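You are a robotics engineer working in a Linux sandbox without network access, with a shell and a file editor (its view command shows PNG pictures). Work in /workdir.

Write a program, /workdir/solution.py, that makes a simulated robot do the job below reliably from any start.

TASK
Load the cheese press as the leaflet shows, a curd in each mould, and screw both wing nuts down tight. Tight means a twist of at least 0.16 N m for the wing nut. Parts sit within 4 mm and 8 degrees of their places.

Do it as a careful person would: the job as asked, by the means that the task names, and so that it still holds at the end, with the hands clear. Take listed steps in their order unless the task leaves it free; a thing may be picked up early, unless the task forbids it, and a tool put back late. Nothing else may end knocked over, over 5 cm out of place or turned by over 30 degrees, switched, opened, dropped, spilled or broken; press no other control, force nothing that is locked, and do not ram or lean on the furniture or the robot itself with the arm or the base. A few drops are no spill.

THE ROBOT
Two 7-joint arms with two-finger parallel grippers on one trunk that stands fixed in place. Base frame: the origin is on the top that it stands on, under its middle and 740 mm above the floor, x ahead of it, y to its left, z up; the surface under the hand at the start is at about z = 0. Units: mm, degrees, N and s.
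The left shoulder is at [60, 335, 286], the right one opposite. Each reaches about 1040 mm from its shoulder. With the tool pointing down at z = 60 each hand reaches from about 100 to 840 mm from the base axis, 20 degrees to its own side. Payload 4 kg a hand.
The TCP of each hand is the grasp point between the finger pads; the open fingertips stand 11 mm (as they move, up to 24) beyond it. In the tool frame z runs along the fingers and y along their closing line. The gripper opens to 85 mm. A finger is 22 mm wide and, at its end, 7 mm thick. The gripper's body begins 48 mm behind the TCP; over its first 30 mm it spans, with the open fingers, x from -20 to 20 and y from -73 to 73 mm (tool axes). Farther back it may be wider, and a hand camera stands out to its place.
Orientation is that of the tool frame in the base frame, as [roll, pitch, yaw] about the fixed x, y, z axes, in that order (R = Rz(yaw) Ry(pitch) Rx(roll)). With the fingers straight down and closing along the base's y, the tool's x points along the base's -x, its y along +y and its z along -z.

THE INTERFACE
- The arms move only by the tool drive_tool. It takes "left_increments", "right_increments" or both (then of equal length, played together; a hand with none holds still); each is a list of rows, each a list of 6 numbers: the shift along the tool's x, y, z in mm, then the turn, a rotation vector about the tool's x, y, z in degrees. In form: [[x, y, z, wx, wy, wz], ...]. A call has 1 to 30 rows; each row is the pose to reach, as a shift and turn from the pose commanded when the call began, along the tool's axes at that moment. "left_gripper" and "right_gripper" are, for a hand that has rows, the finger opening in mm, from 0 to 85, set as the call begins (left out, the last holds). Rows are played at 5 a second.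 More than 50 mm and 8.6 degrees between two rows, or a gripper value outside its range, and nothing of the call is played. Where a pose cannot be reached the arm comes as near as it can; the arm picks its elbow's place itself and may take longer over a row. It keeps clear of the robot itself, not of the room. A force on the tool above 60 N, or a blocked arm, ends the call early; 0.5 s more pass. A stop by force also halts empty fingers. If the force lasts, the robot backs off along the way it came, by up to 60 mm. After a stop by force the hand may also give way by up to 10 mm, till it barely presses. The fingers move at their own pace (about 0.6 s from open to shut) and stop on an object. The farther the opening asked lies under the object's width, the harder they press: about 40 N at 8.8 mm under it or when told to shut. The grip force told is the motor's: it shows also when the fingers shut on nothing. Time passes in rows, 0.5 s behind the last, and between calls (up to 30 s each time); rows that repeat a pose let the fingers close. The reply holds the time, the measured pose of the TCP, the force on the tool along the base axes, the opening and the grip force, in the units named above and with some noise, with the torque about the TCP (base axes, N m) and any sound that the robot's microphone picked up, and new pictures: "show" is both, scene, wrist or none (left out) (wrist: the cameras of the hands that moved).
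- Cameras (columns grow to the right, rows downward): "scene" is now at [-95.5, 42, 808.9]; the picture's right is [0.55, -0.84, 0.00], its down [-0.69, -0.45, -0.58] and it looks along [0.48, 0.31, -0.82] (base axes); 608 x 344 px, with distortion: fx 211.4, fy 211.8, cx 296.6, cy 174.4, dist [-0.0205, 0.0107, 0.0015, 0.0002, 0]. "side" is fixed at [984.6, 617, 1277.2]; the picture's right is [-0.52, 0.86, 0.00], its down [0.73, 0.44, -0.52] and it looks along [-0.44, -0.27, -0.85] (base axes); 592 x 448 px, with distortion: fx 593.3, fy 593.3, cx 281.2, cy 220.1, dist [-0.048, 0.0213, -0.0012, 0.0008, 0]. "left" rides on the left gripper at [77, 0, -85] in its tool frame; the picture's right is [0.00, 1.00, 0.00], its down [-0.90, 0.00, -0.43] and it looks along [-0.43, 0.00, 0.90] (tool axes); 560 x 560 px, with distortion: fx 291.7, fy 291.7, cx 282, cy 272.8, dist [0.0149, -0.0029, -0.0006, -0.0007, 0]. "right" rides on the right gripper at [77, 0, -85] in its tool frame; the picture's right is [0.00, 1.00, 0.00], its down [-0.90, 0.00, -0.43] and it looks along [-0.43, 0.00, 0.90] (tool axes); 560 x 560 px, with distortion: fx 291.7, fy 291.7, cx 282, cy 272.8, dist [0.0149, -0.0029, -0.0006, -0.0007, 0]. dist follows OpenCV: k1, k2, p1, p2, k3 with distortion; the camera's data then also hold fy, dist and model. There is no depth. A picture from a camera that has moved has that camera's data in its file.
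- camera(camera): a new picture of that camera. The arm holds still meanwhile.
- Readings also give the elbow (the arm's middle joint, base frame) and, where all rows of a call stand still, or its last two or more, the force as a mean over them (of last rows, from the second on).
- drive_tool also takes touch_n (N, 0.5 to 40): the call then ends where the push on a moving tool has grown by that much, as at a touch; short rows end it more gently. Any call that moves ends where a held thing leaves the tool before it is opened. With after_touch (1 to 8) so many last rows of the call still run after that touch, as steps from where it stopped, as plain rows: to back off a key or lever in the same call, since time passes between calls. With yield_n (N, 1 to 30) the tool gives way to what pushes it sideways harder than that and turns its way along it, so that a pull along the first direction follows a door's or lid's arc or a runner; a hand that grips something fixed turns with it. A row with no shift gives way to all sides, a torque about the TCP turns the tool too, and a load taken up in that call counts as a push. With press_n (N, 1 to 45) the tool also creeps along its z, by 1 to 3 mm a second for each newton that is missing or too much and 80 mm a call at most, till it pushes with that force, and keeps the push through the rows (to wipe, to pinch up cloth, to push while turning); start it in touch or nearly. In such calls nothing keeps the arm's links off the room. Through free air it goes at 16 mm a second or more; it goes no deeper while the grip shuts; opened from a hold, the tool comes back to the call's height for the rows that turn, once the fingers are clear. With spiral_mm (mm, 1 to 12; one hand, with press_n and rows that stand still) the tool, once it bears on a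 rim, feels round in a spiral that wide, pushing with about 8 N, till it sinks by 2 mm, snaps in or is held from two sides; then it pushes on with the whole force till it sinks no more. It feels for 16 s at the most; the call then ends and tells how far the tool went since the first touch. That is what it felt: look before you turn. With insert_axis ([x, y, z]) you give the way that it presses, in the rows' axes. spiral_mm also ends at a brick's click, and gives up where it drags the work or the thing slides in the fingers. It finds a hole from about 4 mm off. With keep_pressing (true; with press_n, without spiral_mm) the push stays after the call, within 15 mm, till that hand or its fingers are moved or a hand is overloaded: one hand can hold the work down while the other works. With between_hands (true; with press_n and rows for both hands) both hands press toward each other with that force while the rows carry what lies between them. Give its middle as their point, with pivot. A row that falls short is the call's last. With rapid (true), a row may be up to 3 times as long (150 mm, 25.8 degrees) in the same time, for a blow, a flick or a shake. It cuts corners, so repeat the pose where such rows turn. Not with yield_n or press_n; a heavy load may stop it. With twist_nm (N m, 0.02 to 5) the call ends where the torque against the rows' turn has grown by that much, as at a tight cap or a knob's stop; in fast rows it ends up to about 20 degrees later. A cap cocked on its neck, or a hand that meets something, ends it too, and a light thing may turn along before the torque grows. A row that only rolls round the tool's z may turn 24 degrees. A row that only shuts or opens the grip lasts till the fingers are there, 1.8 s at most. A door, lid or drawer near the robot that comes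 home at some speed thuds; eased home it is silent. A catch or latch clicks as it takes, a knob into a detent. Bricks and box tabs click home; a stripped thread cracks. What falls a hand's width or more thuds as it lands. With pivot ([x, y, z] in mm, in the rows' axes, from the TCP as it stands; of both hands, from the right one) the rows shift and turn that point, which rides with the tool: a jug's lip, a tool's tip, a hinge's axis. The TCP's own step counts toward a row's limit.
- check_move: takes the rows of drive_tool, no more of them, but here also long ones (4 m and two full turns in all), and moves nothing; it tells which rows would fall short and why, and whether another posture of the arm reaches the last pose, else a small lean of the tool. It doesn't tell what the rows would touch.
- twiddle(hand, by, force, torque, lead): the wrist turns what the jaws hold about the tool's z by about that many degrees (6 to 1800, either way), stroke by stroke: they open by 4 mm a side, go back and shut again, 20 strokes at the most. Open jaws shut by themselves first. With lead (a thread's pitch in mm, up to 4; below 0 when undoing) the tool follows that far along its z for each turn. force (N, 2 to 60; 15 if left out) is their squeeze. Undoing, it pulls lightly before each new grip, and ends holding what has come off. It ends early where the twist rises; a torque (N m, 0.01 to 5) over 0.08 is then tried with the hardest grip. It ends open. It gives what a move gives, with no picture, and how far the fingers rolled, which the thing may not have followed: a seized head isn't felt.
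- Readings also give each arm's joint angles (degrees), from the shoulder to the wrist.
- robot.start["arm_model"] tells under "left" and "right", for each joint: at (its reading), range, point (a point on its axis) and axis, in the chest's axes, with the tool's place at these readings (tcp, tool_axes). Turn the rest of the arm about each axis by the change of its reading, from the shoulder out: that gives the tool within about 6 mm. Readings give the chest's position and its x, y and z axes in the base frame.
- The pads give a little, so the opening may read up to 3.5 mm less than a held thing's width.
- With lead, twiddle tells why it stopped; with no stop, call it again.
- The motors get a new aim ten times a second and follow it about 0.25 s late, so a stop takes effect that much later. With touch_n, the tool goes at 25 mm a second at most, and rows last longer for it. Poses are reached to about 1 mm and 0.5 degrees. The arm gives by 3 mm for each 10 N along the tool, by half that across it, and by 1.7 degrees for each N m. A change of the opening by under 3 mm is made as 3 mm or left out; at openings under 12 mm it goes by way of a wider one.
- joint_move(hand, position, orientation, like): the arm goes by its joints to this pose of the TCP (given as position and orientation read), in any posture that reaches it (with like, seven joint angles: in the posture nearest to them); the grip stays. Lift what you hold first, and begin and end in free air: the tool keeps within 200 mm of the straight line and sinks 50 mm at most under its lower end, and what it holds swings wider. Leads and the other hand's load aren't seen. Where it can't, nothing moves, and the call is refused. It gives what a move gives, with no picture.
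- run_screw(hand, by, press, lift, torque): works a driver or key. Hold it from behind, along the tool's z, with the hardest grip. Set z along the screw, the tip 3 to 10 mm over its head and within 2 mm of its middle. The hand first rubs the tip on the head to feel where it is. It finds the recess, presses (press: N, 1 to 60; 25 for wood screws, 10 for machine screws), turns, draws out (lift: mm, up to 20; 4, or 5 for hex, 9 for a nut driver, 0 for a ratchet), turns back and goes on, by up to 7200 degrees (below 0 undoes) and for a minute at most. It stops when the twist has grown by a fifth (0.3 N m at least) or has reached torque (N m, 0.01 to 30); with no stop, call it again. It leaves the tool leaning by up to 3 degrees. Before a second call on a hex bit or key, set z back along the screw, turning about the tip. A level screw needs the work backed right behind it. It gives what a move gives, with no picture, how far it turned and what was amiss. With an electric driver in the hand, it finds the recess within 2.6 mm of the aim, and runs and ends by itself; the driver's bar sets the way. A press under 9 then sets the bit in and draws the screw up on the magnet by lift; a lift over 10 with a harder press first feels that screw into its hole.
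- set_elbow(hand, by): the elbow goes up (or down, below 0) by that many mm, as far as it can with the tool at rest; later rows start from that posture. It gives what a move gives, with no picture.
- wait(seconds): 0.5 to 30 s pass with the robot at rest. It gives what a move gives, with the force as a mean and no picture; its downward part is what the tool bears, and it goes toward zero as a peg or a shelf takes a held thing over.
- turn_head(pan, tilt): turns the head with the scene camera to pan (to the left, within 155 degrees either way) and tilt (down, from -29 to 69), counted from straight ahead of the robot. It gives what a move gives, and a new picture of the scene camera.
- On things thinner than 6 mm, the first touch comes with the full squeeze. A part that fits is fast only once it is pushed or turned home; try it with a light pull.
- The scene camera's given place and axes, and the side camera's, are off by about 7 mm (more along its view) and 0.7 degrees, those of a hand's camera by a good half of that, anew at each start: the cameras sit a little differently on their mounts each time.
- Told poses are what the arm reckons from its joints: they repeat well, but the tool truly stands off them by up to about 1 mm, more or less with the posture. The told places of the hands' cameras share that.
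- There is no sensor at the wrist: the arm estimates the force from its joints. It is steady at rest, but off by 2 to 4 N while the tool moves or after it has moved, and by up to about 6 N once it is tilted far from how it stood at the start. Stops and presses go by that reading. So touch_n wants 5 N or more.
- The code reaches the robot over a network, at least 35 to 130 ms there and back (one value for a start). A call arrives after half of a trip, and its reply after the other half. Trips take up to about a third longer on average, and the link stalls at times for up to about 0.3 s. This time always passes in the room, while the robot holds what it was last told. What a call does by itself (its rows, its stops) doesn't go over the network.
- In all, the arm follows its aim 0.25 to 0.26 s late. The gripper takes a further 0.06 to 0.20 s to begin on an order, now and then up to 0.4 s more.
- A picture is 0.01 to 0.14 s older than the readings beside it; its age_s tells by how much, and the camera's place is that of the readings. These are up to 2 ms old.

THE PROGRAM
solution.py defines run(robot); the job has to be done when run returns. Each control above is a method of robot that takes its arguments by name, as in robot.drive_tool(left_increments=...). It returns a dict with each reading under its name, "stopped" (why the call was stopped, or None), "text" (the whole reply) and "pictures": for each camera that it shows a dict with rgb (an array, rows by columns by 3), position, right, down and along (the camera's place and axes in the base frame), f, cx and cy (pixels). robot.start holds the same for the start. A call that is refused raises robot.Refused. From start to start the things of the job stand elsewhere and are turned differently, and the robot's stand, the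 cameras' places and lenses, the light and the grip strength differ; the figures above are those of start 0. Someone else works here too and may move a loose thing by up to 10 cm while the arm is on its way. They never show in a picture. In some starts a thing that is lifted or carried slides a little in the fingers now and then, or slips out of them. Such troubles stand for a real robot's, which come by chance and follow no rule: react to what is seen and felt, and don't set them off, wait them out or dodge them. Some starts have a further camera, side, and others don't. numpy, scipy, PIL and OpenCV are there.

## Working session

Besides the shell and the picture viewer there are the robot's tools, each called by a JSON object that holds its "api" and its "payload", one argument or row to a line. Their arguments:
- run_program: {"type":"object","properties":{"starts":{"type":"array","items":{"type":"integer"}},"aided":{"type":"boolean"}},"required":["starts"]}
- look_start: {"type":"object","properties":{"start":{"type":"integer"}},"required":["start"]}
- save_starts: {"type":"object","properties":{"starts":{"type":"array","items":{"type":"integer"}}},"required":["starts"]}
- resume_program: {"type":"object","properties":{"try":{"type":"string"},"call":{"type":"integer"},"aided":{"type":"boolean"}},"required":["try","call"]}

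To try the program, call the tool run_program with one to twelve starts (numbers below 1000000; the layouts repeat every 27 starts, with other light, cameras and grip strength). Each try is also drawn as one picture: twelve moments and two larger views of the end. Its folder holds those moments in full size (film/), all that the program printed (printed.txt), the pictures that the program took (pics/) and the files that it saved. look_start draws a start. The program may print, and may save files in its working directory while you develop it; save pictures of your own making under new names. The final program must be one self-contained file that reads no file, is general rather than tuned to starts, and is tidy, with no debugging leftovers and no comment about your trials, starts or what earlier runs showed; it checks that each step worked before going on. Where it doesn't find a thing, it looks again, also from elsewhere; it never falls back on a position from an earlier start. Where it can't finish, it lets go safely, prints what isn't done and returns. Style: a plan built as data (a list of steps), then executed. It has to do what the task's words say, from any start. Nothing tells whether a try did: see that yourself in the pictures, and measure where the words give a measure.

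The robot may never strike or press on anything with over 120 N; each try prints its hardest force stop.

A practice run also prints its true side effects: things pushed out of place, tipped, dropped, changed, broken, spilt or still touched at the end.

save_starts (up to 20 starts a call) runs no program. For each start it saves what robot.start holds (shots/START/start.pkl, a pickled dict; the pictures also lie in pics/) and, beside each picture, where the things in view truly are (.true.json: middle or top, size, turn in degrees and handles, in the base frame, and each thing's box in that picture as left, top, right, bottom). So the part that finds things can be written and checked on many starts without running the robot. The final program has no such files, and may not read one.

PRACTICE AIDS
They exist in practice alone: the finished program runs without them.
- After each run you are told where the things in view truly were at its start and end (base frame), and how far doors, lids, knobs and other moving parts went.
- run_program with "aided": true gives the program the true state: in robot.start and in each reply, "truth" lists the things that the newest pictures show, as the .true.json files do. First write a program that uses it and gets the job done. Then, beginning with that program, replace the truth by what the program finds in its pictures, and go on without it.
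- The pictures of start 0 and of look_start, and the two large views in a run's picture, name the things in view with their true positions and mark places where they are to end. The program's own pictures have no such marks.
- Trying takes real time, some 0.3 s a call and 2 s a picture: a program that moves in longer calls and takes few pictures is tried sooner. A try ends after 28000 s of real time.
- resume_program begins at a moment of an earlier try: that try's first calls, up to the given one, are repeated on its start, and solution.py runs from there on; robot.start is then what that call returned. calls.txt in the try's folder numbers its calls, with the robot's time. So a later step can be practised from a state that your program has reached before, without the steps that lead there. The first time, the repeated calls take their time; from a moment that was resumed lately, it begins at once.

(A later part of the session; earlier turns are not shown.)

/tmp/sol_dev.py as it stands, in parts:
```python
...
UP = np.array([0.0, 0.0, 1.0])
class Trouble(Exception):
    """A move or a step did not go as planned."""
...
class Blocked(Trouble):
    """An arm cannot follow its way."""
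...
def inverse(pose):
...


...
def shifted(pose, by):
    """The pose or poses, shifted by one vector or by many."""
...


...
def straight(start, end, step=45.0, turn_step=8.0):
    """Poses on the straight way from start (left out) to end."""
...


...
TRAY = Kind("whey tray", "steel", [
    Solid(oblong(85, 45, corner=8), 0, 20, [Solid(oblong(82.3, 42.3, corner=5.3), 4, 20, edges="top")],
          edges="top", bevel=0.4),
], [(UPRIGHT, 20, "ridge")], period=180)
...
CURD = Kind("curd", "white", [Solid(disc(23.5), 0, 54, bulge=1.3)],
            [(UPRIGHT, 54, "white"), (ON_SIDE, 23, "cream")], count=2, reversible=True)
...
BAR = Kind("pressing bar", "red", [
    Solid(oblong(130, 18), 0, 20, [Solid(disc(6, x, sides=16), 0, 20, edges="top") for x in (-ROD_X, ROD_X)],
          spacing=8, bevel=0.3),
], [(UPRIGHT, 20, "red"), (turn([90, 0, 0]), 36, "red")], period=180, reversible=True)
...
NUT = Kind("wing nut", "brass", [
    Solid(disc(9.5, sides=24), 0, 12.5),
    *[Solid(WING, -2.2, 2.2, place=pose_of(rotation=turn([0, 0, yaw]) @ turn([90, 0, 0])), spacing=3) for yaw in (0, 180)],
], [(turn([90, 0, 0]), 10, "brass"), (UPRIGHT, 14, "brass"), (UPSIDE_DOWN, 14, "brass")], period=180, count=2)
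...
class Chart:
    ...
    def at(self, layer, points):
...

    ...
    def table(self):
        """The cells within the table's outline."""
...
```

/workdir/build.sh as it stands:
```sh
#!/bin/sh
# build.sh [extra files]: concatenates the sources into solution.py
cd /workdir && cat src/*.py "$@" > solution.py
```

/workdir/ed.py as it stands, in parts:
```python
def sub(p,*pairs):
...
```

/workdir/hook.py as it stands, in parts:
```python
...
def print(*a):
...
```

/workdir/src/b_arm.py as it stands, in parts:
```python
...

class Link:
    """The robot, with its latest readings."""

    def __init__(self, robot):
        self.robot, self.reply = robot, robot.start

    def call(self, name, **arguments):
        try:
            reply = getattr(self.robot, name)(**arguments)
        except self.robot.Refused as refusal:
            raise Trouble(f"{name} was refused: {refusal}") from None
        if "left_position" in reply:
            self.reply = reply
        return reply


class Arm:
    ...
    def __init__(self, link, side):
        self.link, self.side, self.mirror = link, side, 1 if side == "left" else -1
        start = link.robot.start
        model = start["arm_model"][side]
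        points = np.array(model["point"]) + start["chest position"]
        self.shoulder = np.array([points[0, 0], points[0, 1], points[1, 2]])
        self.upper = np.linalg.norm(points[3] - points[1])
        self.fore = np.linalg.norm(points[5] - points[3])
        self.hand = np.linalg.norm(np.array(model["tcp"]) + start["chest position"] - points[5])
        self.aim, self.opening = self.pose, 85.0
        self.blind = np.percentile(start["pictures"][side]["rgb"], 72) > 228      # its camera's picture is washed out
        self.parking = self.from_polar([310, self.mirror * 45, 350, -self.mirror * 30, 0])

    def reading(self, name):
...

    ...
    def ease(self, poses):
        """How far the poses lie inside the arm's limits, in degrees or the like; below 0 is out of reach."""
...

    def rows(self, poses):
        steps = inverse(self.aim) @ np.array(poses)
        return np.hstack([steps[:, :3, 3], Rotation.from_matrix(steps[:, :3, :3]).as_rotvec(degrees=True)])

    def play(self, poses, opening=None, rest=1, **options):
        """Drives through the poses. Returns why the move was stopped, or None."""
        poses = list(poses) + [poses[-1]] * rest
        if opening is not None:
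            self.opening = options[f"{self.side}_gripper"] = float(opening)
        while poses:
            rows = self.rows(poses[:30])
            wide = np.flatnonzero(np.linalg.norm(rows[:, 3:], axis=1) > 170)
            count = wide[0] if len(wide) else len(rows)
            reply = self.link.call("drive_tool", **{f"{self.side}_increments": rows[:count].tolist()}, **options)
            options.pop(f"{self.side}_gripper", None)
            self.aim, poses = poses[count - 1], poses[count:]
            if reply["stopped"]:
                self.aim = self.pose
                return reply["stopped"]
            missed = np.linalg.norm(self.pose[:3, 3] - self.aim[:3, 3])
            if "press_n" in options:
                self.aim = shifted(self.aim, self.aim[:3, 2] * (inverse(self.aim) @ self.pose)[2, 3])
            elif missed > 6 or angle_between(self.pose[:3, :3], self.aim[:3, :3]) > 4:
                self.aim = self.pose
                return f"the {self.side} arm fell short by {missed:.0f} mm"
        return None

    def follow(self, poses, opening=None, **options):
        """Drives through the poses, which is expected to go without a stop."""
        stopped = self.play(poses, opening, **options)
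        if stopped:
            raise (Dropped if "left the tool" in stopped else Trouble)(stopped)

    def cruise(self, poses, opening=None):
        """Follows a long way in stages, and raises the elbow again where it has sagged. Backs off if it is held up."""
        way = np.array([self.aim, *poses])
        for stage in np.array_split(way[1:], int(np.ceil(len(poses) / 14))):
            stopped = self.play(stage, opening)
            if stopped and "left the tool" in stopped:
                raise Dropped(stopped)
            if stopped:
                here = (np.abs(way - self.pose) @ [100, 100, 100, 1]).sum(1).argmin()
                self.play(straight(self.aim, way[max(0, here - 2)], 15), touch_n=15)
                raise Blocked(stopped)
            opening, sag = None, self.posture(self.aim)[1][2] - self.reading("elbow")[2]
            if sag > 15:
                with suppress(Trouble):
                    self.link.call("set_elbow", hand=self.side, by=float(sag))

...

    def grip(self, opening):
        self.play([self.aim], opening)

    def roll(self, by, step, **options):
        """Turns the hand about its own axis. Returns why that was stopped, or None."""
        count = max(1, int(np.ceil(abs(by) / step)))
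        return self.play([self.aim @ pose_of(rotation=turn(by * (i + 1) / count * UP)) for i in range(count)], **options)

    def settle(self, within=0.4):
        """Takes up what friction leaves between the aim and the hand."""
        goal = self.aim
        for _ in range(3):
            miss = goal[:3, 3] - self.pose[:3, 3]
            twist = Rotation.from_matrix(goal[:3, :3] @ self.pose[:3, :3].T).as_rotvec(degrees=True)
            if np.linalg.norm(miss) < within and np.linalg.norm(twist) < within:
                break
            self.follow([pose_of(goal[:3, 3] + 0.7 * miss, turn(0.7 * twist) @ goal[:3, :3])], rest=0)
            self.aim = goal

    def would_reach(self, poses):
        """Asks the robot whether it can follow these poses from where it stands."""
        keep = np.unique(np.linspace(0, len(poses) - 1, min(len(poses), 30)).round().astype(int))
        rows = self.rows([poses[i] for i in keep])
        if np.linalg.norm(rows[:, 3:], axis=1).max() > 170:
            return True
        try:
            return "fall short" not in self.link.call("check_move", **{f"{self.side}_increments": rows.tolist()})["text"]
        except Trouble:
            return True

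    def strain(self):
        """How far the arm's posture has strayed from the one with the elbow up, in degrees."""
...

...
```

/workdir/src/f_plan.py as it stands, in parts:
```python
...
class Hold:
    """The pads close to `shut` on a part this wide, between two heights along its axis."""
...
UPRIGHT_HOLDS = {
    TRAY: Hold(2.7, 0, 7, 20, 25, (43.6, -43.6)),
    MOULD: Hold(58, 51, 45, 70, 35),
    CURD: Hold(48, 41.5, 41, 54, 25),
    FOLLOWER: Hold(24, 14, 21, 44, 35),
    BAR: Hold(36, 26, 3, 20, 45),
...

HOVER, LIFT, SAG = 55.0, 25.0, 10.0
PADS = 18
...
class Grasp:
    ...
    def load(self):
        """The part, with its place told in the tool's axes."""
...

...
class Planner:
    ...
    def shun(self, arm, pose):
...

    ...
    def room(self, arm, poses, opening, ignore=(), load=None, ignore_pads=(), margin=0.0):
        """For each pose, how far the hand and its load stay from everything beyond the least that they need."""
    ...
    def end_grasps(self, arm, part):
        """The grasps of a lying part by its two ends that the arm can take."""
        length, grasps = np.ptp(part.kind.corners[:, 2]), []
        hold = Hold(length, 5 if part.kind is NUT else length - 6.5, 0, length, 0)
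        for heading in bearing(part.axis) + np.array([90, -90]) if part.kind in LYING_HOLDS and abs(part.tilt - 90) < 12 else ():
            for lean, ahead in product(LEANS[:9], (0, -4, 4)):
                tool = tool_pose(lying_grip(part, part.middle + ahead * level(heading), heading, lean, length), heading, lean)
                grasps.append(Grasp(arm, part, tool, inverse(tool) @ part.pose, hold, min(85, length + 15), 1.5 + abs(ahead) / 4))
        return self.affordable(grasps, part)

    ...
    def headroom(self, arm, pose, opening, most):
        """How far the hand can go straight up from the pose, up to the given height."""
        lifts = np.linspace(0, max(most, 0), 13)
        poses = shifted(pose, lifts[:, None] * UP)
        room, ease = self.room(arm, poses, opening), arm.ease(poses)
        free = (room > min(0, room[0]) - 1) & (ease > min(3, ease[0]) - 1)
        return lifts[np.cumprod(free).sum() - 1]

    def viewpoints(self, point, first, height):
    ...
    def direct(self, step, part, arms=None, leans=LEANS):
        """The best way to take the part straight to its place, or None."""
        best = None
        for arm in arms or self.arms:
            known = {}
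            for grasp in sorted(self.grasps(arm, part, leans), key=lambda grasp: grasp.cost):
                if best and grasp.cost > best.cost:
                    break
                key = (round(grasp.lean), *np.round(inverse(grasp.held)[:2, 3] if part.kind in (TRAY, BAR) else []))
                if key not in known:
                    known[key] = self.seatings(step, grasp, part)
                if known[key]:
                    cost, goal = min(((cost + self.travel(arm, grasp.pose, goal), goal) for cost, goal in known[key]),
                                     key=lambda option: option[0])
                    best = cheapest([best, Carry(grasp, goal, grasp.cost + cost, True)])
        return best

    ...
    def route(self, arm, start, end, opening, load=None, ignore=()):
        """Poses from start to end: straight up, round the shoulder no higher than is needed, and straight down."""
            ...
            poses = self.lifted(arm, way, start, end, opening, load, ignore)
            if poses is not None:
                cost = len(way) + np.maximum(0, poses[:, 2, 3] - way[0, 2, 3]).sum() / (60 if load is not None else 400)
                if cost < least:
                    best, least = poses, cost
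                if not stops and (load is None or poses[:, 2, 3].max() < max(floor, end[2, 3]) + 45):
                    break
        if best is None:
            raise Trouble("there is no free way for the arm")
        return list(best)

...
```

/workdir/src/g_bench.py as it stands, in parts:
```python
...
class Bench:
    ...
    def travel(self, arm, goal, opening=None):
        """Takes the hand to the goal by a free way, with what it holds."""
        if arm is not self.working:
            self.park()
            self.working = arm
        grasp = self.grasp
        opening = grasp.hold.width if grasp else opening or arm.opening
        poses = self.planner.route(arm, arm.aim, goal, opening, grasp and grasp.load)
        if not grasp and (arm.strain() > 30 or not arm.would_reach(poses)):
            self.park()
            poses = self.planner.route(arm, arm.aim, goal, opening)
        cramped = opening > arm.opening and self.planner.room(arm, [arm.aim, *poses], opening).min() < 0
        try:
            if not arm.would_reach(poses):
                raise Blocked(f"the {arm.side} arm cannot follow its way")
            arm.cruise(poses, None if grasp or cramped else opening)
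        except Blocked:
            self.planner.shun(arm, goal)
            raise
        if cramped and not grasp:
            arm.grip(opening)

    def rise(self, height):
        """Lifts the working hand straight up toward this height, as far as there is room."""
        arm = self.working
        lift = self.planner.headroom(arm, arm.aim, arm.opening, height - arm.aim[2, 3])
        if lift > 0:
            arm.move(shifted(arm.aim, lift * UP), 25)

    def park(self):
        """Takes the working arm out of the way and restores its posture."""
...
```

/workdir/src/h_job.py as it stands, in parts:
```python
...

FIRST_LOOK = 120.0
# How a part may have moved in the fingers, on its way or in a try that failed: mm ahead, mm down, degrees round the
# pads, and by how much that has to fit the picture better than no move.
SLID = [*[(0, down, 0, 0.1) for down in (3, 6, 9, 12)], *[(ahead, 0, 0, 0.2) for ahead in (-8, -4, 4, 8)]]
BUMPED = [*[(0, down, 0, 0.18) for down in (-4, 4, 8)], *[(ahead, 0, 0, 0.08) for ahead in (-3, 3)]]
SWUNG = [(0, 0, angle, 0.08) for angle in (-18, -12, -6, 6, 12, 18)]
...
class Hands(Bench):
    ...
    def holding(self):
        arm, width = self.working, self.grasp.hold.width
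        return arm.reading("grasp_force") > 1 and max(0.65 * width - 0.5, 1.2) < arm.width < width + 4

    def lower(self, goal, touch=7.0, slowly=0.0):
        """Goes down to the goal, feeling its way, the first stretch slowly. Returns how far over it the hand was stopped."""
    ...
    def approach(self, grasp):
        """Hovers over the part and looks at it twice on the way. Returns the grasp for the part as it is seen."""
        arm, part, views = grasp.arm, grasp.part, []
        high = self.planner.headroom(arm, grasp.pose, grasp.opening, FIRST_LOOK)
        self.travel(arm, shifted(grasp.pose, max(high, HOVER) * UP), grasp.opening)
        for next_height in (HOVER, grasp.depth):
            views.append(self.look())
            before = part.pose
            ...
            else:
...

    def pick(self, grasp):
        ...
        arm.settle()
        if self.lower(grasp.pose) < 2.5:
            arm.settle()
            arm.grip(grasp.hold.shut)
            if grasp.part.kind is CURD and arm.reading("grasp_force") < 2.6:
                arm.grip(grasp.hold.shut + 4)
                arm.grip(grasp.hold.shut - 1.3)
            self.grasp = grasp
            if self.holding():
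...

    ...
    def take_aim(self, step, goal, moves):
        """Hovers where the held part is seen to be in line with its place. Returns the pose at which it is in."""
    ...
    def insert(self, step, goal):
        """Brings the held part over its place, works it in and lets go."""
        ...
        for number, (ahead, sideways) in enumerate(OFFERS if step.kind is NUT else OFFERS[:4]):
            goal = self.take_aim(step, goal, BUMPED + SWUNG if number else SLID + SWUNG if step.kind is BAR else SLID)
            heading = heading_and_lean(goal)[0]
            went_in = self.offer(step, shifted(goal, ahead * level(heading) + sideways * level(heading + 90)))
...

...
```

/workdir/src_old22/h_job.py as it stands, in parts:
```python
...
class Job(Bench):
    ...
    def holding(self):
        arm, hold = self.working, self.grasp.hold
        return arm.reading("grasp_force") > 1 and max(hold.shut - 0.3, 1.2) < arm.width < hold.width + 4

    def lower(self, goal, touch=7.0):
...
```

```bash
cd /workdir && python3 - <<'E'
import pickle,glob,numpy as np
F=[];C=[]
for f in glob.glob('runs/03[23]*/trail.pkl'):
    for t in pickle.load(open(f,'rb')):
        for s in('left','right'):
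            if s+'_gripper_width' in t:
                if t[s+'_gripper_width']>70: F.append(t[s+'_grasp_force'])
F=np.array(F); print(len(F),np.percentile(F,[50,90,99,99.9,100]))
E
python3 - <<'E'
import sys; sys.path.insert(0,'/workdir')
from ed import sub
sub('src/b_arm.py',
('''        self.aim, self.opening = self.pose, 85.0
''','''        self.aim, self.opening, self.soft = self.pose, 85.0, False
'''),
('''        poses = list(poses) + [poses[-1]] * rest
''','''        poses, false_alarms = list(poses) + [poses[-1]] * rest, 0
'''),
('''            self.aim, poses = poses[count - 1], poses[count:]
            if reply["stopped"]:
                self.aim = self.pose
                return reply["stopped"]
''','''            if reply["stopped"]:
                self.aim, false_alarms = self.pose, false_alarms + 1
                if not (self.soft and LEFT_THE_TOOL in reply["stopped"] and false_alarms < 12 and self.grips()):
                    return reply["stopped"]
                here = self.nearest(poses[:count])
                poses = straight(self.aim, poses[here]) + poses[here + 1:]
                continue
            self.aim, poses = poses[count - 1], poses[count:]
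'''),
('''"left the tool" in stopped else''','''LEFT_THE_TOOL in stopped else'''),
('''and "left the tool" in stopped:''','''and LEFT_THE_TOOL in stopped:'''),
('''                here = (np.abs(way - self.pose) @ [100, 100, 100, 1]).sum(1).argmin()
                self.play(straight(self.aim, way[max(0, here - 2)], 15), touch_n=15)
''','''                self.play(straight(self.aim, way[max(0, self.nearest(way) - 2)], 15), touch_n=15)
'''),
('''    def rows(self, poses):''','''    def nearest(self, poses):
        """Which of the poses the hand is nearest to."""
        return (np.abs(np.array(poses) - self.pose) @ [100, 100, 100, 1]).sum(1).argmin()

    def rows(self, poses):'''),
('''    def grip(self, opening):
        self.play([self.aim], opening)
''','''    def grip(self, opening):
        self.soft = False
        self.play([self.aim], opening)

    def grip_softly(self, opening):
        """Shuts the fingers on a soft thing as they begin to rise, so that they don't knead it on the table."""
        self.soft = True
        self.play(straight(self.aim, shifted(self.aim, 8 * UP), 2), opening)
        if self.grips() and self.reading("grasp_force") < 1.7:
            self.play([self.aim], opening - 3)

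    def grips(self):
        """Whether the fingers press on something. On a soft thing they can quiver, and are given time to calm down."""
        for _ in range(10 * self.soft):
            before = np.array([self.width, self.reading("grasp_force")])
            self.link.call("wait", seconds=0.5)
            if np.abs(before - [self.width, self.reading("grasp_force")]).max() < 0.8:
                break
        return self.reading("grasp_force") > 0.7 and self.width > 1.2
'''),
('''class Link:''','''LEFT_THE_TOOL = "left the tool"


class Link:'''))
sub('src/h_job.py',
('''        arm, width = self.working, self.grasp.hold.width
        return arm.reading("grasp_force") > 1 and max(0.65 * width - 0.5, 1.2) < arm.width < width + 4
''','''        arm, hold = self.working, self.grasp.hold
        return arm.grips() and min(0.65 * hold.width - 0.5, hold.shut + 3) < arm.width < hold.width + 4
'''),
('''        high = self.planner.headroom(arm, grasp.pose, grasp.opening, FIRST_LOOK)
        self.travel(arm, shifted(grasp.pose, max(high, HOVER) * UP), grasp.opening)
''','''        self.travel(arm, self.planner.lookout(grasp), grasp.opening)
'''),
('''FIRST_LOOK = 120.0
''',''),
('''        if self.lower(grasp.pose) < 2.5:
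            arm.settle()
            arm.grip(grasp.hold.shut)
            if grasp.part.kind is CURD and arm.reading("grasp_force") < 2.6:
                arm.grip(grasp.hold.shut + 4)
                arm.grip(grasp.hold.shut - 1.3)
''','''        soft = grasp.part.kind is CURD
        if self.lower(shifted(grasp.pose, -2 * soft * UP)) < 2.5:
            arm.settle()
            (arm.grip_softly if soft else arm.grip)(grasp.hold.shut)
'''),
('''            goal = self.take_aim(step, goal, BUMPED + SWUNG if number else SLID + SWUNG if step.kind is BAR else SLID)
''','''            may_swing = step.kind is BAR or (number and step.kind is not NUT)
            goal = self.take_aim(step, goal, (BUMPED if number else SLID) + (SWUNG if may_swing else []))
'''))
sub('src/f_plan.py',
('''HOVER, LIFT, SAG = 55.0, 25.0, 10.0''','''FIRST_LOOK, HOVER, LIFT, SAG = 120.0, 55.0, 25.0, 10.0'''),
('''                key = (round(grasp.lean), *np.round(inverse(grasp.held)[:2, 3] if part.kind in (TRAY, BAR) else []))
''','''                key = (round(grasp.lean), *np.round(grasp.held[:3, 3]))
'''),
('''        free = (room > min(0, room[0]) - 1) & (ease > min(3, ease[0]) - 1)
        return lifts[np.cumprod(free).sum() - 1]
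''','''        free = (room > min(2, room[0]) - 1) & (ease > min(3, ease[0]) - 1)
        return lifts[np.cumprod(free).sum() - 1]

    def lookout(self, grasp):
        """The pose high over a grasp from which its part is first looked at."""
        arm = grasp.arm
        for height in np.arange(self.headroom(arm, grasp.pose, grasp.opening, FIRST_LOOK), HOVER, -25):
            with suppress(Blocked):
                return self.route(arm, arm.parking, shifted(grasp.pose, height * UP), grasp.opening)[-1]
        return shifted(grasp.pose, HOVER * UP)
'''),
('''            raise Trouble("there is no free way for the arm")''','''            raise Blocked("there is no free way for the arm")'''),
('''        except Trouble:
            self.shun(arm, grasp.pose)''','''        except Blocked:
            self.shun(arm, grasp.pose)'''),
('''        hold = Hold(length, 5 if part.kind is NUT else length - 6.5, 0, length, 0)
''','''        solid = UPRIGHT_HOLDS[NUT].high if part.kind is NUT else length     # a finger goes in between a nut's wings
        hold, held = Hold(length, solid - 7, 0, length, 0), shifted(part.pose, (length - solid) / 2 * part.axis)
'''),
('''grasps.append(Grasp(arm, part, tool, inverse(tool) @ part.pose, hold,''','''grasps.append(Grasp(arm, part, tool, inverse(tool) @ held, hold,'''))
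sub('src/g_bench.py',
('''        poses = self.planner.route(arm, arm.aim, goal, opening, grasp and grasp.load)
        if not grasp and (arm.strain() > 30 or not arm.would_reach(poses)):
            self.park()
            poses = self.planner.route(arm, arm.aim, goal, opening)
        cramped = opening > arm.opening and self.planner.room(arm, [arm.aim, *poses], opening).min() < 0
        try:
            if not arm.would_reach(poses):
                raise Blocked(f"the {arm.side} arm cannot follow its way")
            arm.cruise(poses, None if grasp or cramped else opening)
''','''        try:
            poses = self.way_to(goal, opening)
            cramped = opening > arm.opening and self.planner.room(arm, [arm.aim, *poses], opening).min() < 0
            arm.cruise(poses, None if grasp or cramped else opening)
'''),
('''    def rise(self, height):''','''    def way_to(self, goal, opening):
        """A way that the working arm can follow. An empty hand first goes to its parking place where that helps."""
        arm, grasp = self.working, self.grasp
        if not grasp:
            with suppress(Blocked):
                if arm.strain() < 30:
                    return arm.checked(self.planner.route(arm, arm.aim, goal, opening))
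            self.park()
        return arm.checked(self.planner.route(arm, arm.aim, goal, opening, grasp and grasp.load))

    def rise(self, height):'''))
sub('src/b_arm.py',
('''    def would_reach(self, poses):
        """Asks the robot whether it can follow these poses from where it stands."""''','''    def checked(self, poses):
        """The poses, unless the robot says that it cannot follow them from where it stands."""'''),
('''        if np.linalg.norm(rows[:, 3:], axis=1).max() > 170:
            return True
        try:
            return "fall short" not in self.link.call("check_move", **{f"{self.side}_increments": rows.tolist()})["text"]
        except Trouble:
            return True
''','''        verdict = ""
        if np.linalg.norm(rows[:, 3:], axis=1).max() < 170:
            with suppress(Trouble):
                verdict = self.link.call("check_move", **{f"{self.side}_increments": rows.tolist()})["text"]
        if "fall short" in verdict:
            raise Blocked(f"the {self.side} arm cannot follow its way")
        return poses
'''))
E
cd /workdir; grep -n "would_reach\|FIRST_LOOK" src/*.py; ./build.sh && python3 -c "import solution" && (for l in "0 1 2 3 4 5 6" "7 8 9 10 11 12 13" "14 15 16 17 18 19 20" "21 22 23 24 25 26"; do OMP_NUM_THREADS=1 python3 tp1.py $l > /tmp/tp_$(echo $l | cut -d' ' -f1).txt 2>&1 & done; wait; cat /tmp/tp_0.txt /tmp/tp_7.txt /tmp/tp_14.txt /tmp/tp_21.txt); nproc
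```

```text
2669 [0.1 0.1 0.2 0.3 0.3]
src/f_plan.py:90:FIRST_LOOK, HOVER, LIFT, SAG = 120.0, 55.0, 25.0, 10.0
src/f_plan.py:372:        for height in np.arange(self.headroom(arm, grasp.pose, grasp.opening, FIRST_LOOK), HOVER, -25):
Traceback (most recent call last):
  File "/workdir/tp1.py", line 1, in <module>
    from dev import *
  File "/workdir/dev.py", line 8, in <module>
    NAMES={'cheese follower':FOLLOWER,'cheese mould':MOULD,'cheese press base':BASE,'coil spring':SPRING,'fresh curd':CURD,'leaflet':LEAFLET,'pressing bar':BAR,'thick washer':WASHER,'whey tray':TRAY,'wing nut':NUT,'slate board':SLATE,'peg board':PEG_BOARD}
                             ^^^^^^^^
NameError: name 'FOLLOWER' is not defined
7 20s/3 tr:L^171 mo:R mo:R-12 cu:R cu:R12 fo:R fo:R12 ba:R24 sp:R12 sp:R12 wa:R12 wa:L35 nu:R-35>R nu:L24>R-35>R
8 26s/6 tr:L12 mo:L-12 mo:L12 cu:R cu:L12 fo:L fo:L12 ba:L sp:L sp:R24 wa:L wa:R24 nu:L-24^187>L nu:L-12^93>L-24>L
9 19s/2 tr:R mo:R12 mo:R-12 cu:L cu:L-12 fo:R fo:L ba:R-12 sp:L sp:R wa:R wa:R nu:R-45>L nu:R-24>L-35>R
10 22s/4 tr:R^171 mo:R mo:L12 cu:L cu:L fo:R fo:R ba:R-12 sp:R sp:R12 wa:R12 wa:L24 nu:R-24^219>R nu:R>R-35>R
11 19s/2 tr:L mo:R24 mo:R-24 cu:R cu:L12 fo:L fo:R12 ba:R24 sp:R12 sp:L35 wa:R wa:R12 nu:R12>R-35>R nu:R45>R-35>R
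12 18s/2 tr:L12 mo:L mo:L12 cu:L cu:L fo:L fo:L ba:L sp:L sp:L12 wa:R12 wa:L nu:R-35>L nu:R-35>L
13 19s/4 tr:L12 mo:L12 mo:L12 cu:L cu:L12 fo:R12 fo:R12 ba:L sp:L sp:L wa:L12 wa:L nu:R-45>L nu:L-35>L
14 15s/2 tr:R12 mo:L mo:R-12 cu:R cu:R12 fo:R fo:L12 ba:R-12 sp:R sp:R-12 wa:R12 wa:R-12 nu:L-24>R nu:R-24>L
15 22s/4 tr:R^66 mo:R mo:R12 cu:L cu:L fo:R fo:L ba:L24 sp:R sp:R12 wa:R12 wa:L24 nu:R-45>L nu:L-12^123>L-45>R
16 15s/2 tr:L mo:L mo:L12 cu:R cu:L fo:R12 fo:L ba:L sp:L sp:L wa:R12 wa:L24 nu:R-35>L nu:L-24>R
17 27s/6 tr:R^96 mo:R mo:L12 cu:L cu:L fo:L fo:R ba:R-12 sp:L12 sp:L24 wa:R wa:R12 nu:R-12>R-35^77>L nu:L-24^93>L-24>R
18 18s/1 tr:L-24>L mo:L12 mo:L-12 cu:L cu:L-12 fo:L12 fo:R ba:L sp:L sp:L12 wa:R wa:L12 nu:R-24>L nu:R>R-35>L
19 15s/3 tr:L12 mo:L-12 mo:R-12^65 cu:L-12 cu:L12 fo:R12 fo:L-12 ba:L sp:L-12 sp:R12 wa:L12 wa:L nu:R-35>L nu:R-35>L
20 21s/4 tr:L12 mo:L mo:L12 cu:L cu:L fo:L fo:R ba:L sp:R12 sp:L12 wa:L wa:L nu:R-24>L nu:R^93>L-35>R
21 24s/4 tr:L mo:L mo:L cu:L12 cu:L12 fo:R12 fo:R12 ba:L sp:L sp:L12 wa:R wa:L nu:R-35>L nu:R>R-45^46>L
22 19s/3 tr:R^111 mo:R12 mo:L12 cu:L cu:L fo:L fo:R ba:R-12 sp:L sp:R wa:L12 wa:R12 nu:L-24>L nu:R-45>L
23 19s/3 tr:R mo:R12 mo:L-12 cu:R cu:L fo:L fo:L ba:R-12 sp:R sp:R-12 wa:L12 wa:R nu:R-35>L nu:R-45>R
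24 32s/5 tr:R^66 mo:L12 mo:L12^73 cu:L cu:L fo:R fo:L24 ba:R-24>R-12 sp:R12 sp:R12 wa:R12 wa:R12 nu:R-12>L-35>L nu:L24^93>L-35>R
25 27s/5 tr:R^66 mo:L12 mo:R24 cu:L cu:L12 fo:L fo:R-24 ba:L12 sp:L12 sp:R wa:L wa:R12 nu:L-45>R nu:L>L-35>R
26 18s/4 tr:L^141 mo:R mo:R12 cu:R24 cu:L24 fo:R fo:R ba:R sp:R sp:R wa:R wa:R24 nu:L-45>R nu:L45^90>L
2
```

```bash
cd /workdir && OMP_NUM_THREADS=1 python3 tp1.py 0 1 2 3 4 5 6; ./build.sh hook.py; df -h /workdir | tail -1; du -sh runs
```

```text
0 14s/3 tr:L(4) mo:R12 mo:L12 cu:L12 cu:L fo:R12 fo:L ba:L sp:L12 sp:L12 wa:L12 wa:R12 nu:R-45>L nu:L-24>L-35>L
1 16s/2 tr:R^66 mo:R mo:L-12 cu:R cu:R fo:R fo:L12 ba:L24 sp:L12 sp:R-45(4) wa:L12 wa:L24 nu:L>L-35>R nu:L12>L-35>R
2 17s/3 tr:R mo:L mo:L-12 cu:L cu:L-12 fo:R fo:R-12 ba:L12 sp:L sp:R12 wa:L12 wa:R-12 nu:R-35^94>L nu:R-12^108>R-35>R
3 15s/3 tr:L12^171 mo:L12 mo:L12^50 cu:L cu:R-12 fo:L fo:L-12 ba:L sp:L12 sp:L12 wa:L-24 wa:L-12 nu:L-35>L nu:L>L-35>L
4 20s/3 tr:L mo:R12 mo:L12 cu:R cu:R12 fo:R fo:L ba:L24 sp:R12 sp:L wa:L wa:L24 nu:L>L-45>R nu:L>L-45>R
5 15s/3 tr:L mo:R12 mo:R24 cu:R cu:R12 fo:R fo:L ba:R12 sp:R12 sp:R24 wa:R wa:L12 nu:R55>R nu:L-35^123>R-35>L
6 14s/1 tr:L12 mo:R12 mo:L cu:R cu:L fo:L fo:R12 ba:R-35>L12 sp:L12 sp:R-12 wa:L wa:L12 nu:L-45>R nu:L-45>R
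/dev/vda        252G  3.9G   78G   5% /
1.8G	runs
```

{"api": "run_program", "payload": {
  "starts": [81,84,88,1000,83,59,91,92],
  "aided": true
}}

```text
start 81: the program ran to its end; ended at 1276 s after 731 calls; force stops 0; side effects: none; picture: runs/037_start81/film.png
truly, at the start (base frame, mm): cheese press base middle [289.0, 248.0, 109.0], turned -82.0 degrees; whey tray middle [184.0, 608.0, 10.0], turned 105.0 degrees; pressing bar middle [280.0, -46.0, 10.0], turned -79.0 degrees; cheese mould middle [161.0, 226.0, 35.0], turned -164.0 degrees; fresh curd middle [296.0, 631.0, 27.0], turned -3.0 degrees; cheese follower middle [558.0, 432.0, 22.0], turned -135.0 degrees; coil spring middle [374.0, 78.0, 20.0], turned 10.0 degrees; thick washer middle [429.0, 92.0, 4.0], turned 111.0 degrees; cheese mould middle [371.0, 733.0, 35.0], turned 138.0 degrees; fresh curd middle [581.0, 591.0, 27.0], turned -85.0 degrees; cheese follower middle [447.0, 259.0, 22.0], turned 43.0 degrees; coil spring middle [381.0, 343.0, 20.0], turned -25.0 degrees; thick washer middle [120.0, 140.0, 4.0], turned 52.0 degrees; wing nut middle [108.0, 36.0, 10.0], turned -127.0 degrees; wing nut middle [374.0, -210.0, 10.0], turned 133.0 degrees; peg board middle [363.0, -59.0, 12.0], turned -81.0 degrees
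truly, at the end (base frame, mm): cheese press base middle [288.0, 248.0, 109.0], turned -82.0 degrees; whey tray middle [289.0, 249.0, 45.0], turned -82.0 degrees; pressing bar middle [288.0, 247.0, 151.0], turned -83.0 degrees; cheese mould middle [283.0, 288.0, 74.0], turned -174.0 degrees; fresh curd middle [293.0, 208.0, 70.0], turned -78.0 degrees; cheese follower middle [293.0, 208.0, 119.0], turned -173.0 degrees; coil spring middle [303.0, 138.0, 181.0], turned 10.0 degrees; thick washer middle [303.0, 138.0, 205.0], turned 126.0 degrees; cheese mould middle [293.0, 208.0, 74.0], turned 72.0 degrees; fresh curd middle [284.0, 288.0, 70.0], turned -118.0 degrees; cheese follower middle [283.0, 288.0, 119.0], turned 55.0 degrees; coil spring middle [273.0, 360.0, 181.0], turned -26.0 degrees; thick washer middle [274.0, 360.0, 205.0], turned 3.0 degrees; wing nut middle [274.0, 359.0, 221.0], turned -96.0 degrees; wing nut middle [303.0, 137.0, 221.0], turned 130.0 degrees; slate board middle [408.0, 560.0, 4.0], turned -81.0 degrees
fit the second wing nut: the wing nut is not where it was
The press is loaded and both wing nuts are tight.

start 84: the program ran to its end; ended at 1233 s after 742 calls; force stops 0; side effects: none; picture: runs/037_start84/film.png
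truly, at the start (base frame, mm): cheese press base middle [318.0, 122.0, 109.0], turned 77.0 degrees; whey tray middle [281.0, 419.0, 10.0], turned -92.0 degrees; pressing bar middle [254.0, -272.0, 10.0], turned 85.0 degrees; cheese mould middle [322.0, 632.0, 35.0], turned -84.0 degrees; fresh curd middle [161.0, 350.0, 27.0], turned 154.0 degrees; cheese follower middle [514.0, 206.0, 22.0], turned 15.0 degrees; coil spring middle [120.0, -111.0, 20.0], turned -51.0 degrees; thick washer middle [57.0, -92.0, 4.0], turned 3.0 degrees; cheese mould middle [387.0, 482.0, 35.0], turned -109.0 degrees; fresh curd middle [591.0, 444.0, 27.0], turned -145.0 degrees; cheese follower middle [381.0, 367.0, 22.0], turned -68.0 degrees; coil spring middle [400.0, -290.0, 20.0], turned -137.0 degrees; thick washer middle [88.0, -7.0, 4.0], turned -122.0 degrees; wing nut middle [457.0, 119.0, 10.0], turned 62.0 degrees; wing nut middle [248.0, -72.0, 10.0], turned -101.0 degrees; slate board middle [486.0, 433.0, 4.0], turned -90.0 degrees
truly, at the end (base frame, mm): cheese press base middle [317.0, 122.0, 109.0], turned 77.0 degrees; whey tray middle [317.0, 122.0, 45.0], turned -102.0 degrees; pressing bar middle [317.0, 121.0, 151.0], turned 77.0 degrees; cheese mould middle [326.0, 161.0, 74.0], turned -166.0 degrees; fresh curd middle [326.0, 161.0, 70.0], turned 137.0 degrees; cheese follower middle [309.0, 82.0, 119.0], turned -13.0 degrees; coil spring middle [342.0, 230.0, 181.0], turned 25.0 degrees; thick washer middle [342.0, 231.0, 205.0], turned 72.0 degrees; cheese mould middle [309.0, 82.0, 74.0], turned 176.0 degrees; fresh curd middle [310.0, 81.0, 70.0], turned 160.0 degrees; cheese follower middle [326.0, 160.0, 119.0], turned -107.0 degrees; coil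 spring middle [293.0, 11.0, 181.0], turned -142.0 degrees; thick washer middle [293.0, 12.0, 205.0], turned -145.0 degrees; wing nut middle [342.0, 231.0, 221.0], turned 51.0 degrees; wing nut middle [293.0, 12.0, 221.0], turned 11.0 degrees; slate board middle [486.0, 433.0, 4.0], turned -90.0 degrees
fit the first spring: it slipped out of the fingers
The press is loaded and both wing nuts are tight.

start 88: the program ran to its end; ended at 1253 s after 773 calls; force stops 0; side effects: none; picture: runs/037_start88/film.png
truly, at the start (base frame, mm): cheese press base middle [552.0, -160.0, 109.0], turned -164.0 degrees; whey tray middle [182.0, -161.0, 10.0], turned 64.0 degrees; pressing bar middle [804.0, -233.0, 10.0], turned 74.0 degrees; cheese mould middle [86.0, 144.0, 35.0], turned 148.0 degrees; fresh curd middle [377.0, 29.0, 27.0], turned 106.0 degrees; cheese follower middle [366.0, 276.0, 22.0], turned 116.0 degrees; coil spring middle [554.0, 119.0, 20.0], turned -32.0 degrees; thick washer middle [885.0, 83.0, 4.0], turned 2.0 degrees; cheese mould middle [219.0, 43.0, 35.0], turned -128.0 degrees; fresh curd middle [275.0, 330.0, 27.0], turned 164.0 degrees; cheese follower middle [472.0, 64.0, 22.0], turned 85.0 degrees; coil spring middle [521.0, 197.0, 20.0], turned 83.0 degrees; thick washer middle [619.0, 25.0, 4.0], turned -51.0 degrees; wing nut middle [771.0, 127.0, 10.0], turned -19.0 degrees; wing nut middle [781.0, 70.0, 10.0], turned 1.0 degrees; leaflet middle [789.0, 263.0, 133.0], turned -1.0 degrees
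truly, at the end (base frame, mm): cheese press base middle [551.0, -161.0, 109.0], turned -164.0 degrees; whey tray middle [552.0, -160.0, 45.0], turned -164.0 degrees; pressing bar middle [552.0, -160.0, 151.0], turned 16.0 degrees; cheese mould middle [514.0, -171.0, 74.0], turned 96.0 degrees; fresh curd middle [590.0, -148.0, 70.0], turned 73.0 degrees; cheese follower middle [514.0, -171.0, 119.0], turned 75.0 degrees; coil spring middle [444.0, -190.0, 181.0], turned -56.0 degrees; thick washer middle [659.0, -130.0, 205.0], turned -12.0 degrees; cheese mould middle [590.0, -148.0, 74.0], turned -177.0 degrees; fresh curd middle [514.0, -170.0, 70.0], turned 110.0 degrees; cheese follower middle [591.0, -148.0, 119.0], turned 60.0 degrees; coil spring middle [659.0, -129.0, 181.0], turned 62.0 degrees; thick washer middle [443.0, -191.0, 205.0], turned -64.0 degrees; wing nut middle [444.0, -191.0, 221.0], turned 89.0 degrees; wing nut middle [659.0, -130.0, 221.0], turned -91.0 degrees
fit the second mould: stopped in row 11 (right hand): the held thing left the tool; the commanded pose is now the measured one
fit the second wing nut: stopped in row 4 (right hand): the held thing left the tool; the commanded pose is now the measured one
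The press is loaded and both wing nuts are tight.

start 1000: the program ran to its end; ended at 1252 s after 757 calls; force stops 0; side effects: none; picture: runs/037_start1000/film.png
truly, at the start (base frame, mm): cheese press base middle [315.0, -86.0, 109.0], turned -99.0 degrees; whey tray middle [134.0, 163.0, 10.0], turned -109.0 degrees; pressing bar middle [226.0, -404.0, 10.0], turned -99.0 degrees; cheese mould middle [285.0, 444.0, 35.0], turned 37.0 degrees; fresh curd middle [413.0, 177.0, 27.0], turned -156.0 degrees; cheese follower middle [406.0, 434.0, 22.0], turned -20.0 degrees; coil spring middle [358.0, -315.0, 20.0], turned -120.0 degrees; thick washer middle [148.0, -190.0, 4.0], turned -13.0 degrees; cheese mould middle [456.0, -1.0, 35.0], turned 14.0 degrees; fresh curd middle [531.0, -89.0, 27.0], turned 27.0 degrees; cheese follower middle [613.0, 6.0, 22.0], turned 99.0 degrees; coil spring middle [276.0, -525.0, 9.0], turned -29.0 degrees; thick washer middle [162.0, -258.0, 4.0], turned 14.0 degrees; wing nut middle [419.0, -305.0, 10.0], turned -133.0 degrees; wing nut middle [419.0, -221.0, 10.0], turned -111.0 degrees; leaflet middle [562.0, -422.0, 133.0], turned -98.0 degrees
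truly, at the end (base frame, mm): cheese press base middle [316.0, -86.0, 109.0], turned -99.0 degrees; whey tray middle [317.0, -86.0, 45.0], turned -99.0 degrees; pressing bar middle [317.0, -85.0, 151.0], turned -99.0 degrees; cheese mould middle [323.0, -48.0, 74.0], turned -44.0 degrees; fresh curd middle [322.0, -48.0, 70.0], turned -163.0 degrees; cheese follower middle [323.0, -48.0, 119.0], turned -89.0 degrees; coil spring middle [300.0, -197.0, 181.0], turned -116.0 degrees; thick washer middle [298.0, -197.0, 205.0], turned 5.0 degrees; cheese mould middle [310.0, -127.0, 74.0], turned -9.0 degrees; fresh curd middle [310.0, -126.0, 70.0], turned 41.0 degrees; cheese follower middle [311.0, -127.0, 119.0], turned 70.0 degrees; coil spring middle [335.0, 25.0, 181.0], turned 119.0 degrees; thick washer middle [333.0, 24.0, 205.0], turned 57.0 degrees; wing nut middle [334.0, 25.0, 221.0], turned -56.0 degrees; wing nut middle [299.0, -197.0, 221.0], turned -86.0 degrees; peg board middle [300.0, -387.0, 12.0], turned -98.0 degrees
fit the first curd: the fingers did not get hold of it
The press is loaded and both wing nuts are tight.

start 83: the program ran to its end; ended at 1279 s after 764 calls; force stops 0; side effects: none; picture: runs/037_start83/film.png
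truly, at the start (base frame, mm): cheese press base middle [344.0, -106.0, 109.0], turned -179.0 degrees; whey tray middle [213.0, 117.0, 10.0], turned -154.0 degrees; pressing bar middle [263.0, -373.0, 10.0], turned -87.0 degrees; cheese mould middle [213.0, 496.0, 35.0], turned 67.0 degrees; fresh curd middle [524.0, 427.0, 27.0], turned -5.0 degrees; cheese follower middle [166.0, 281.0, 22.0], turned 78.0 degrees; coil spring middle [305.0, -250.0, 20.0], turned -173.0 degrees; thick washer middle [442.0, -278.0, 4.0], turned 115.0 degrees; cheese mould middle [669.0, 225.0, 35.0], turned -88.0 degrees; fresh curd middle [330.0, 381.0, 27.0], turned 73.0 degrees; cheese follower middle [285.0, 285.0, 22.0], turned -157.0 degrees; coil spring middle [405.0, -503.0, 20.0], turned -106.0 degrees; thick washer middle [325.0, -459.0, 4.0], turned 104.0 degrees; wing nut middle [466.0, -209.0, 10.0], turned -6.0 degrees; wing nut middle [464.0, -359.0, 10.0], turned 120.0 degrees; slate board middle [475.0, 286.0, 4.0], turned -86.0 degrees
truly, at the end (base frame, mm): cheese press base middle [344.0, -107.0, 109.0], turned -179.0 degrees; whey tray middle [345.0, -106.0, 45.0], turned -179.0 degrees; pressing bar middle [345.0, -106.0, 151.0], turned 1.0 degrees; cheese mould middle [385.0, -104.0, 74.0], turned -104.0 degrees; fresh curd middle [305.0, -108.0, 70.0], turned -76.0 degrees; cheese follower middle [385.0, -104.0, 119.0], turned 38.0 degrees; coil spring middle [232.0, -109.0, 181.0], turned -178.0 degrees; thick washer middle [232.0, -110.0, 205.0], turned 119.0 degrees; cheese mould middle [305.0, -108.0, 74.0], turned -141.0 degrees; fresh curd middle [384.0, -103.0, 70.0], turned 3.0 degrees; cheese follower middle [305.0, -108.0, 119.0], turned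 176.0 degrees; coil spring middle [457.0, -104.0, 181.0], turned -49.0 degrees; thick washer middle [456.0, -104.0, 205.0], turned 151.0 degrees; wing nut middle [232.0, -109.0, 221.0], turned 4.0 degrees; wing nut middle [456.0, -105.0, 221.0], turned 24.0 degrees; peg board middle [374.0, -327.0, 12.0], turned -86.0 degrees
fit the tray: stopped in row 6 (right hand): the held thing left the tool; the commanded pose is now the measured one
The press is loaded and both wing nuts are tight.

start 59: the program ran to its end; ended at 1360 s after 797 calls; force stops 0; side effects: none; picture: runs/037_start59/film.png
truly, at the start (base frame, mm): cheese press base middle [550.0, -134.0, 109.0], turned 91.0 degrees; whey tray middle [202.0, -196.0, 10.0], turned 145.0 degrees; pressing bar middle [793.0, -164.0, 10.0], turned 7.0 degrees; cheese mould middle [17.0, 112.0, 35.0], turned -110.0 degrees; fresh curd middle [253.0, 108.0, 35.0], turned 131.0 degrees; cheese follower middle [422.0, 0.0, 22.0], turned -22.0 degrees; coil spring middle [396.0, -168.0, 20.0], turned 105.0 degrees; thick washer middle [698.0, -26.0, 12.0], turned -54.0 degrees; cheese mould middle [128.0, 19.0, 35.0], turned 28.0 degrees; fresh curd middle [438.0, 257.0, 27.0], turned -38.0 degrees; cheese follower middle [492.0, 150.0, 22.0], turned 129.0 degrees; coil spring middle [784.0, -95.0, 20.0], turned 9.0 degrees; thick washer middle [708.0, -261.0, 4.0], turned -103.0 degrees; wing nut middle [796.0, 20.0, 10.0], turned 8.0 degrees; wing nut middle [994.0, -93.0, 10.0], turned -88.0 degrees; slate board middle [201.0, 123.0, 4.0], turned -4.0 degrees
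truly, at the end (base frame, mm): cheese press base middle [552.0, -135.0, 109.0], turned 90.0 degrees; whey tray middle [552.0, -134.0, 45.0], turned -89.0 degrees; pressing bar middle [551.0, -136.0, 151.0], turned 91.0 degrees; cheese mould middle [554.0, -174.0, 74.0], turned 2.0 degrees; fresh curd middle [553.0, -94.0, 70.0], turned 96.0 degrees; cheese follower middle [552.0, -95.0, 119.0], turned -37.0 degrees; coil spring middle [553.0, -246.0, 181.0], turned 102.0 degrees; thick washer middle [550.0, -22.0, 205.0], turned -62.0 degrees; cheese mould middle [552.0, -95.0, 74.0], turned -22.0 degrees; fresh curd middle [553.0, -173.0, 70.0], turned -70.0 degrees; cheese follower middle [554.0, -174.0, 119.0], turned 96.0 degrees; coil spring middle [551.0, -24.0, 181.0], turned 30.0 degrees; thick washer middle [553.0, -247.0, 205.0], turned -101.0 degrees; wing nut middle [551.0, -23.0, 221.0], turned 35.0 degrees; wing nut middle [553.0, -247.0, 221.0], turned -106.0 degrees
fit the second wing nut: stopped in row 5 (left hand): the held thing left the tool; the commanded pose is now the measured one
The press is loaded and both wing nuts are tight.

start 91: the program ran to its end; ended at 1186 s after 703 calls; force stops 0; side effects: none; picture: runs/037_start91/film.png
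truly, at the start (base frame, mm): cheese press base middle [326.0, -154.0, 109.0], turned -76.0 degrees; whey tray middle [161.0, 142.0, 10.0], turned 33.0 degrees; pressing bar middle [224.0, -598.0, 10.0], turned 69.0 degrees; cheese mould middle [381.0, 167.0, 35.0], turned -79.0 degrees; fresh curd middle [598.0, 146.0, 27.0], turned 0.0 degrees; cheese follower middle [352.0, 78.0, 22.0], turned -63.0 degrees; coil spring middle [503.0, -24.0, 20.0], turned 134.0 degrees; thick washer middle [182.0, -329.0, 4.0], turned 13.0 degrees; cheese mould middle [111.0, -111.0, 35.0], turned -20.0 degrees; fresh curd middle [482.0, -111.0, 27.0], turned -167.0 degrees; cheese follower middle [616.0, -21.0, 22.0], turned -74.0 degrees; coil spring middle [386.0, -538.0, 28.0], turned 140.0 degrees; thick washer middle [453.0, -359.0, 4.0], turned 151.0 degrees; wing nut middle [447.0, -575.0, 10.0], turned 79.0 degrees; wing nut middle [384.0, -657.0, 10.0], turned 58.0 degrees; slate board middle [475.0, 108.0, 4.0], turned -89.0 degrees
truly, at the end (base frame, mm): cheese press base middle [325.0, -154.0, 109.0], turned -77.0 degrees; whey tray middle [325.0, -154.0, 45.0], turned 103.0 degrees; pressing bar middle [326.0, -155.0, 151.0], turned 103.0 degrees; cheese mould middle [333.0, -194.0, 74.0], turned -108.0 degrees; fresh curd middle [317.0, -116.0, 70.0], turned -39.0 degrees; cheese follower middle [333.0, -195.0, 119.0], turned -94.0 degrees; coil spring middle [350.0, -263.0, 181.0], turned 106.0 degrees; thick washer middle [299.0, -45.0, 205.0], turned 40.0 degrees; cheese mould middle [316.0, -116.0, 74.0], turned -101.0 degrees; fresh curd middle [334.0, -194.0, 70.0], turned -168.0 degrees; cheese follower middle [316.0, -116.0, 119.0], turned -102.0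 degrees; coil spring middle [299.0, -45.0, 181.0], turned -131.0 degrees; thick washer middle [351.0, -263.0, 205.0], turned 169.0 degrees; wing nut middle [300.0, -45.0, 221.0], turned -62.0 degrees; wing nut middle [351.0, -263.0, 221.0], turned -104.0 degrees; peg board middle [358.0, -456.0, 12.0], turned -81.0 degrees
fit the second wing nut: the wing nut is not where it was
The press is loaded and both wing nuts are tight.

start 92: the program ran to its end; ended at 1171 s after 701 calls; force stops 0; side effects: none; picture: runs/037_start92/film.png
truly, at the start (base frame, mm): cheese press base middle [525.0, -132.0, 109.0], turned -108.0 degrees; whey tray middle [246.0, -74.0, 10.0], turned -13.0 degrees; pressing bar middle [815.0, -207.0, 10.0], turned -16.0 degrees; cheese mould middle [45.0, 133.0, 35.0], turned 28.0 degrees; fresh curd middle [535.0, 99.0, 27.0], turned 170.0 degrees; cheese follower middle [247.0, 44.0, 22.0], turned 163.0 degrees; coil spring middle [666.0, -21.0, 20.0], turned -45.0 degrees; thick washer middle [761.0, -104.0, 12.0], turned 29.0 degrees; cheese mould middle [86.0, -49.0, 35.0], turned -9.0 degrees; fresh curd middle [312.0, -262.0, 27.0], turned -74.0 degrees; cheese follower middle [457.0, 115.0, 22.0], turned 37.0 degrees; coil spring middle [813.0, 1.0, 20.0], turned 48.0 degrees; thick washer middle [652.0, -241.0, 4.0], turned 137.0 degrees; wing nut middle [786.0, -338.0, 10.0], turned -178.0 degrees; wing nut middle [957.0, -110.0, 10.0], turned 103.0 degrees; slate board middle [240.0, 135.0, 4.0], turned -12.0 degrees
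truly, at the end (base frame, mm): cheese press base middle [526.0, -132.0, 109.0], turned -108.0 degrees; whey tray middle [526.0, -131.0, 45.0], turned -108.0 degrees; pressing bar middle [526.0, -132.0, 151.0], turned 72.0 degrees; cheese mould middle [539.0, -94.0, 74.0], turned -39.0 degrees; fresh curd middle [540.0, -95.0, 70.0], turned 154.0 degrees; cheese follower middle [540.0, -94.0, 119.0], turned 126.0 degrees; coil spring middle [492.0, -239.0, 181.0], turned -63.0 degrees; thick washer middle [562.0, -26.0, 205.0], turned 42.0 degrees; cheese mould middle [515.0, -170.0, 74.0], turned 38.0 degrees; fresh curd middle [515.0, -170.0, 70.0], turned -59.0 degrees; cheese follower middle [515.0, -170.0, 119.0], turned 9.0 degrees; coil spring middle [562.0, -26.0, 181.0], turned 54.0 degrees; thick washer middle [490.0, -238.0, 205.0], turned 148.0 degrees; wing nut middle [490.0, -238.0, 221.0], turned -105.0 degrees; wing nut middle [561.0, -26.0, 221.0], turned 115.0 degrees
The press is loaded and both wing nuts are tight.
```

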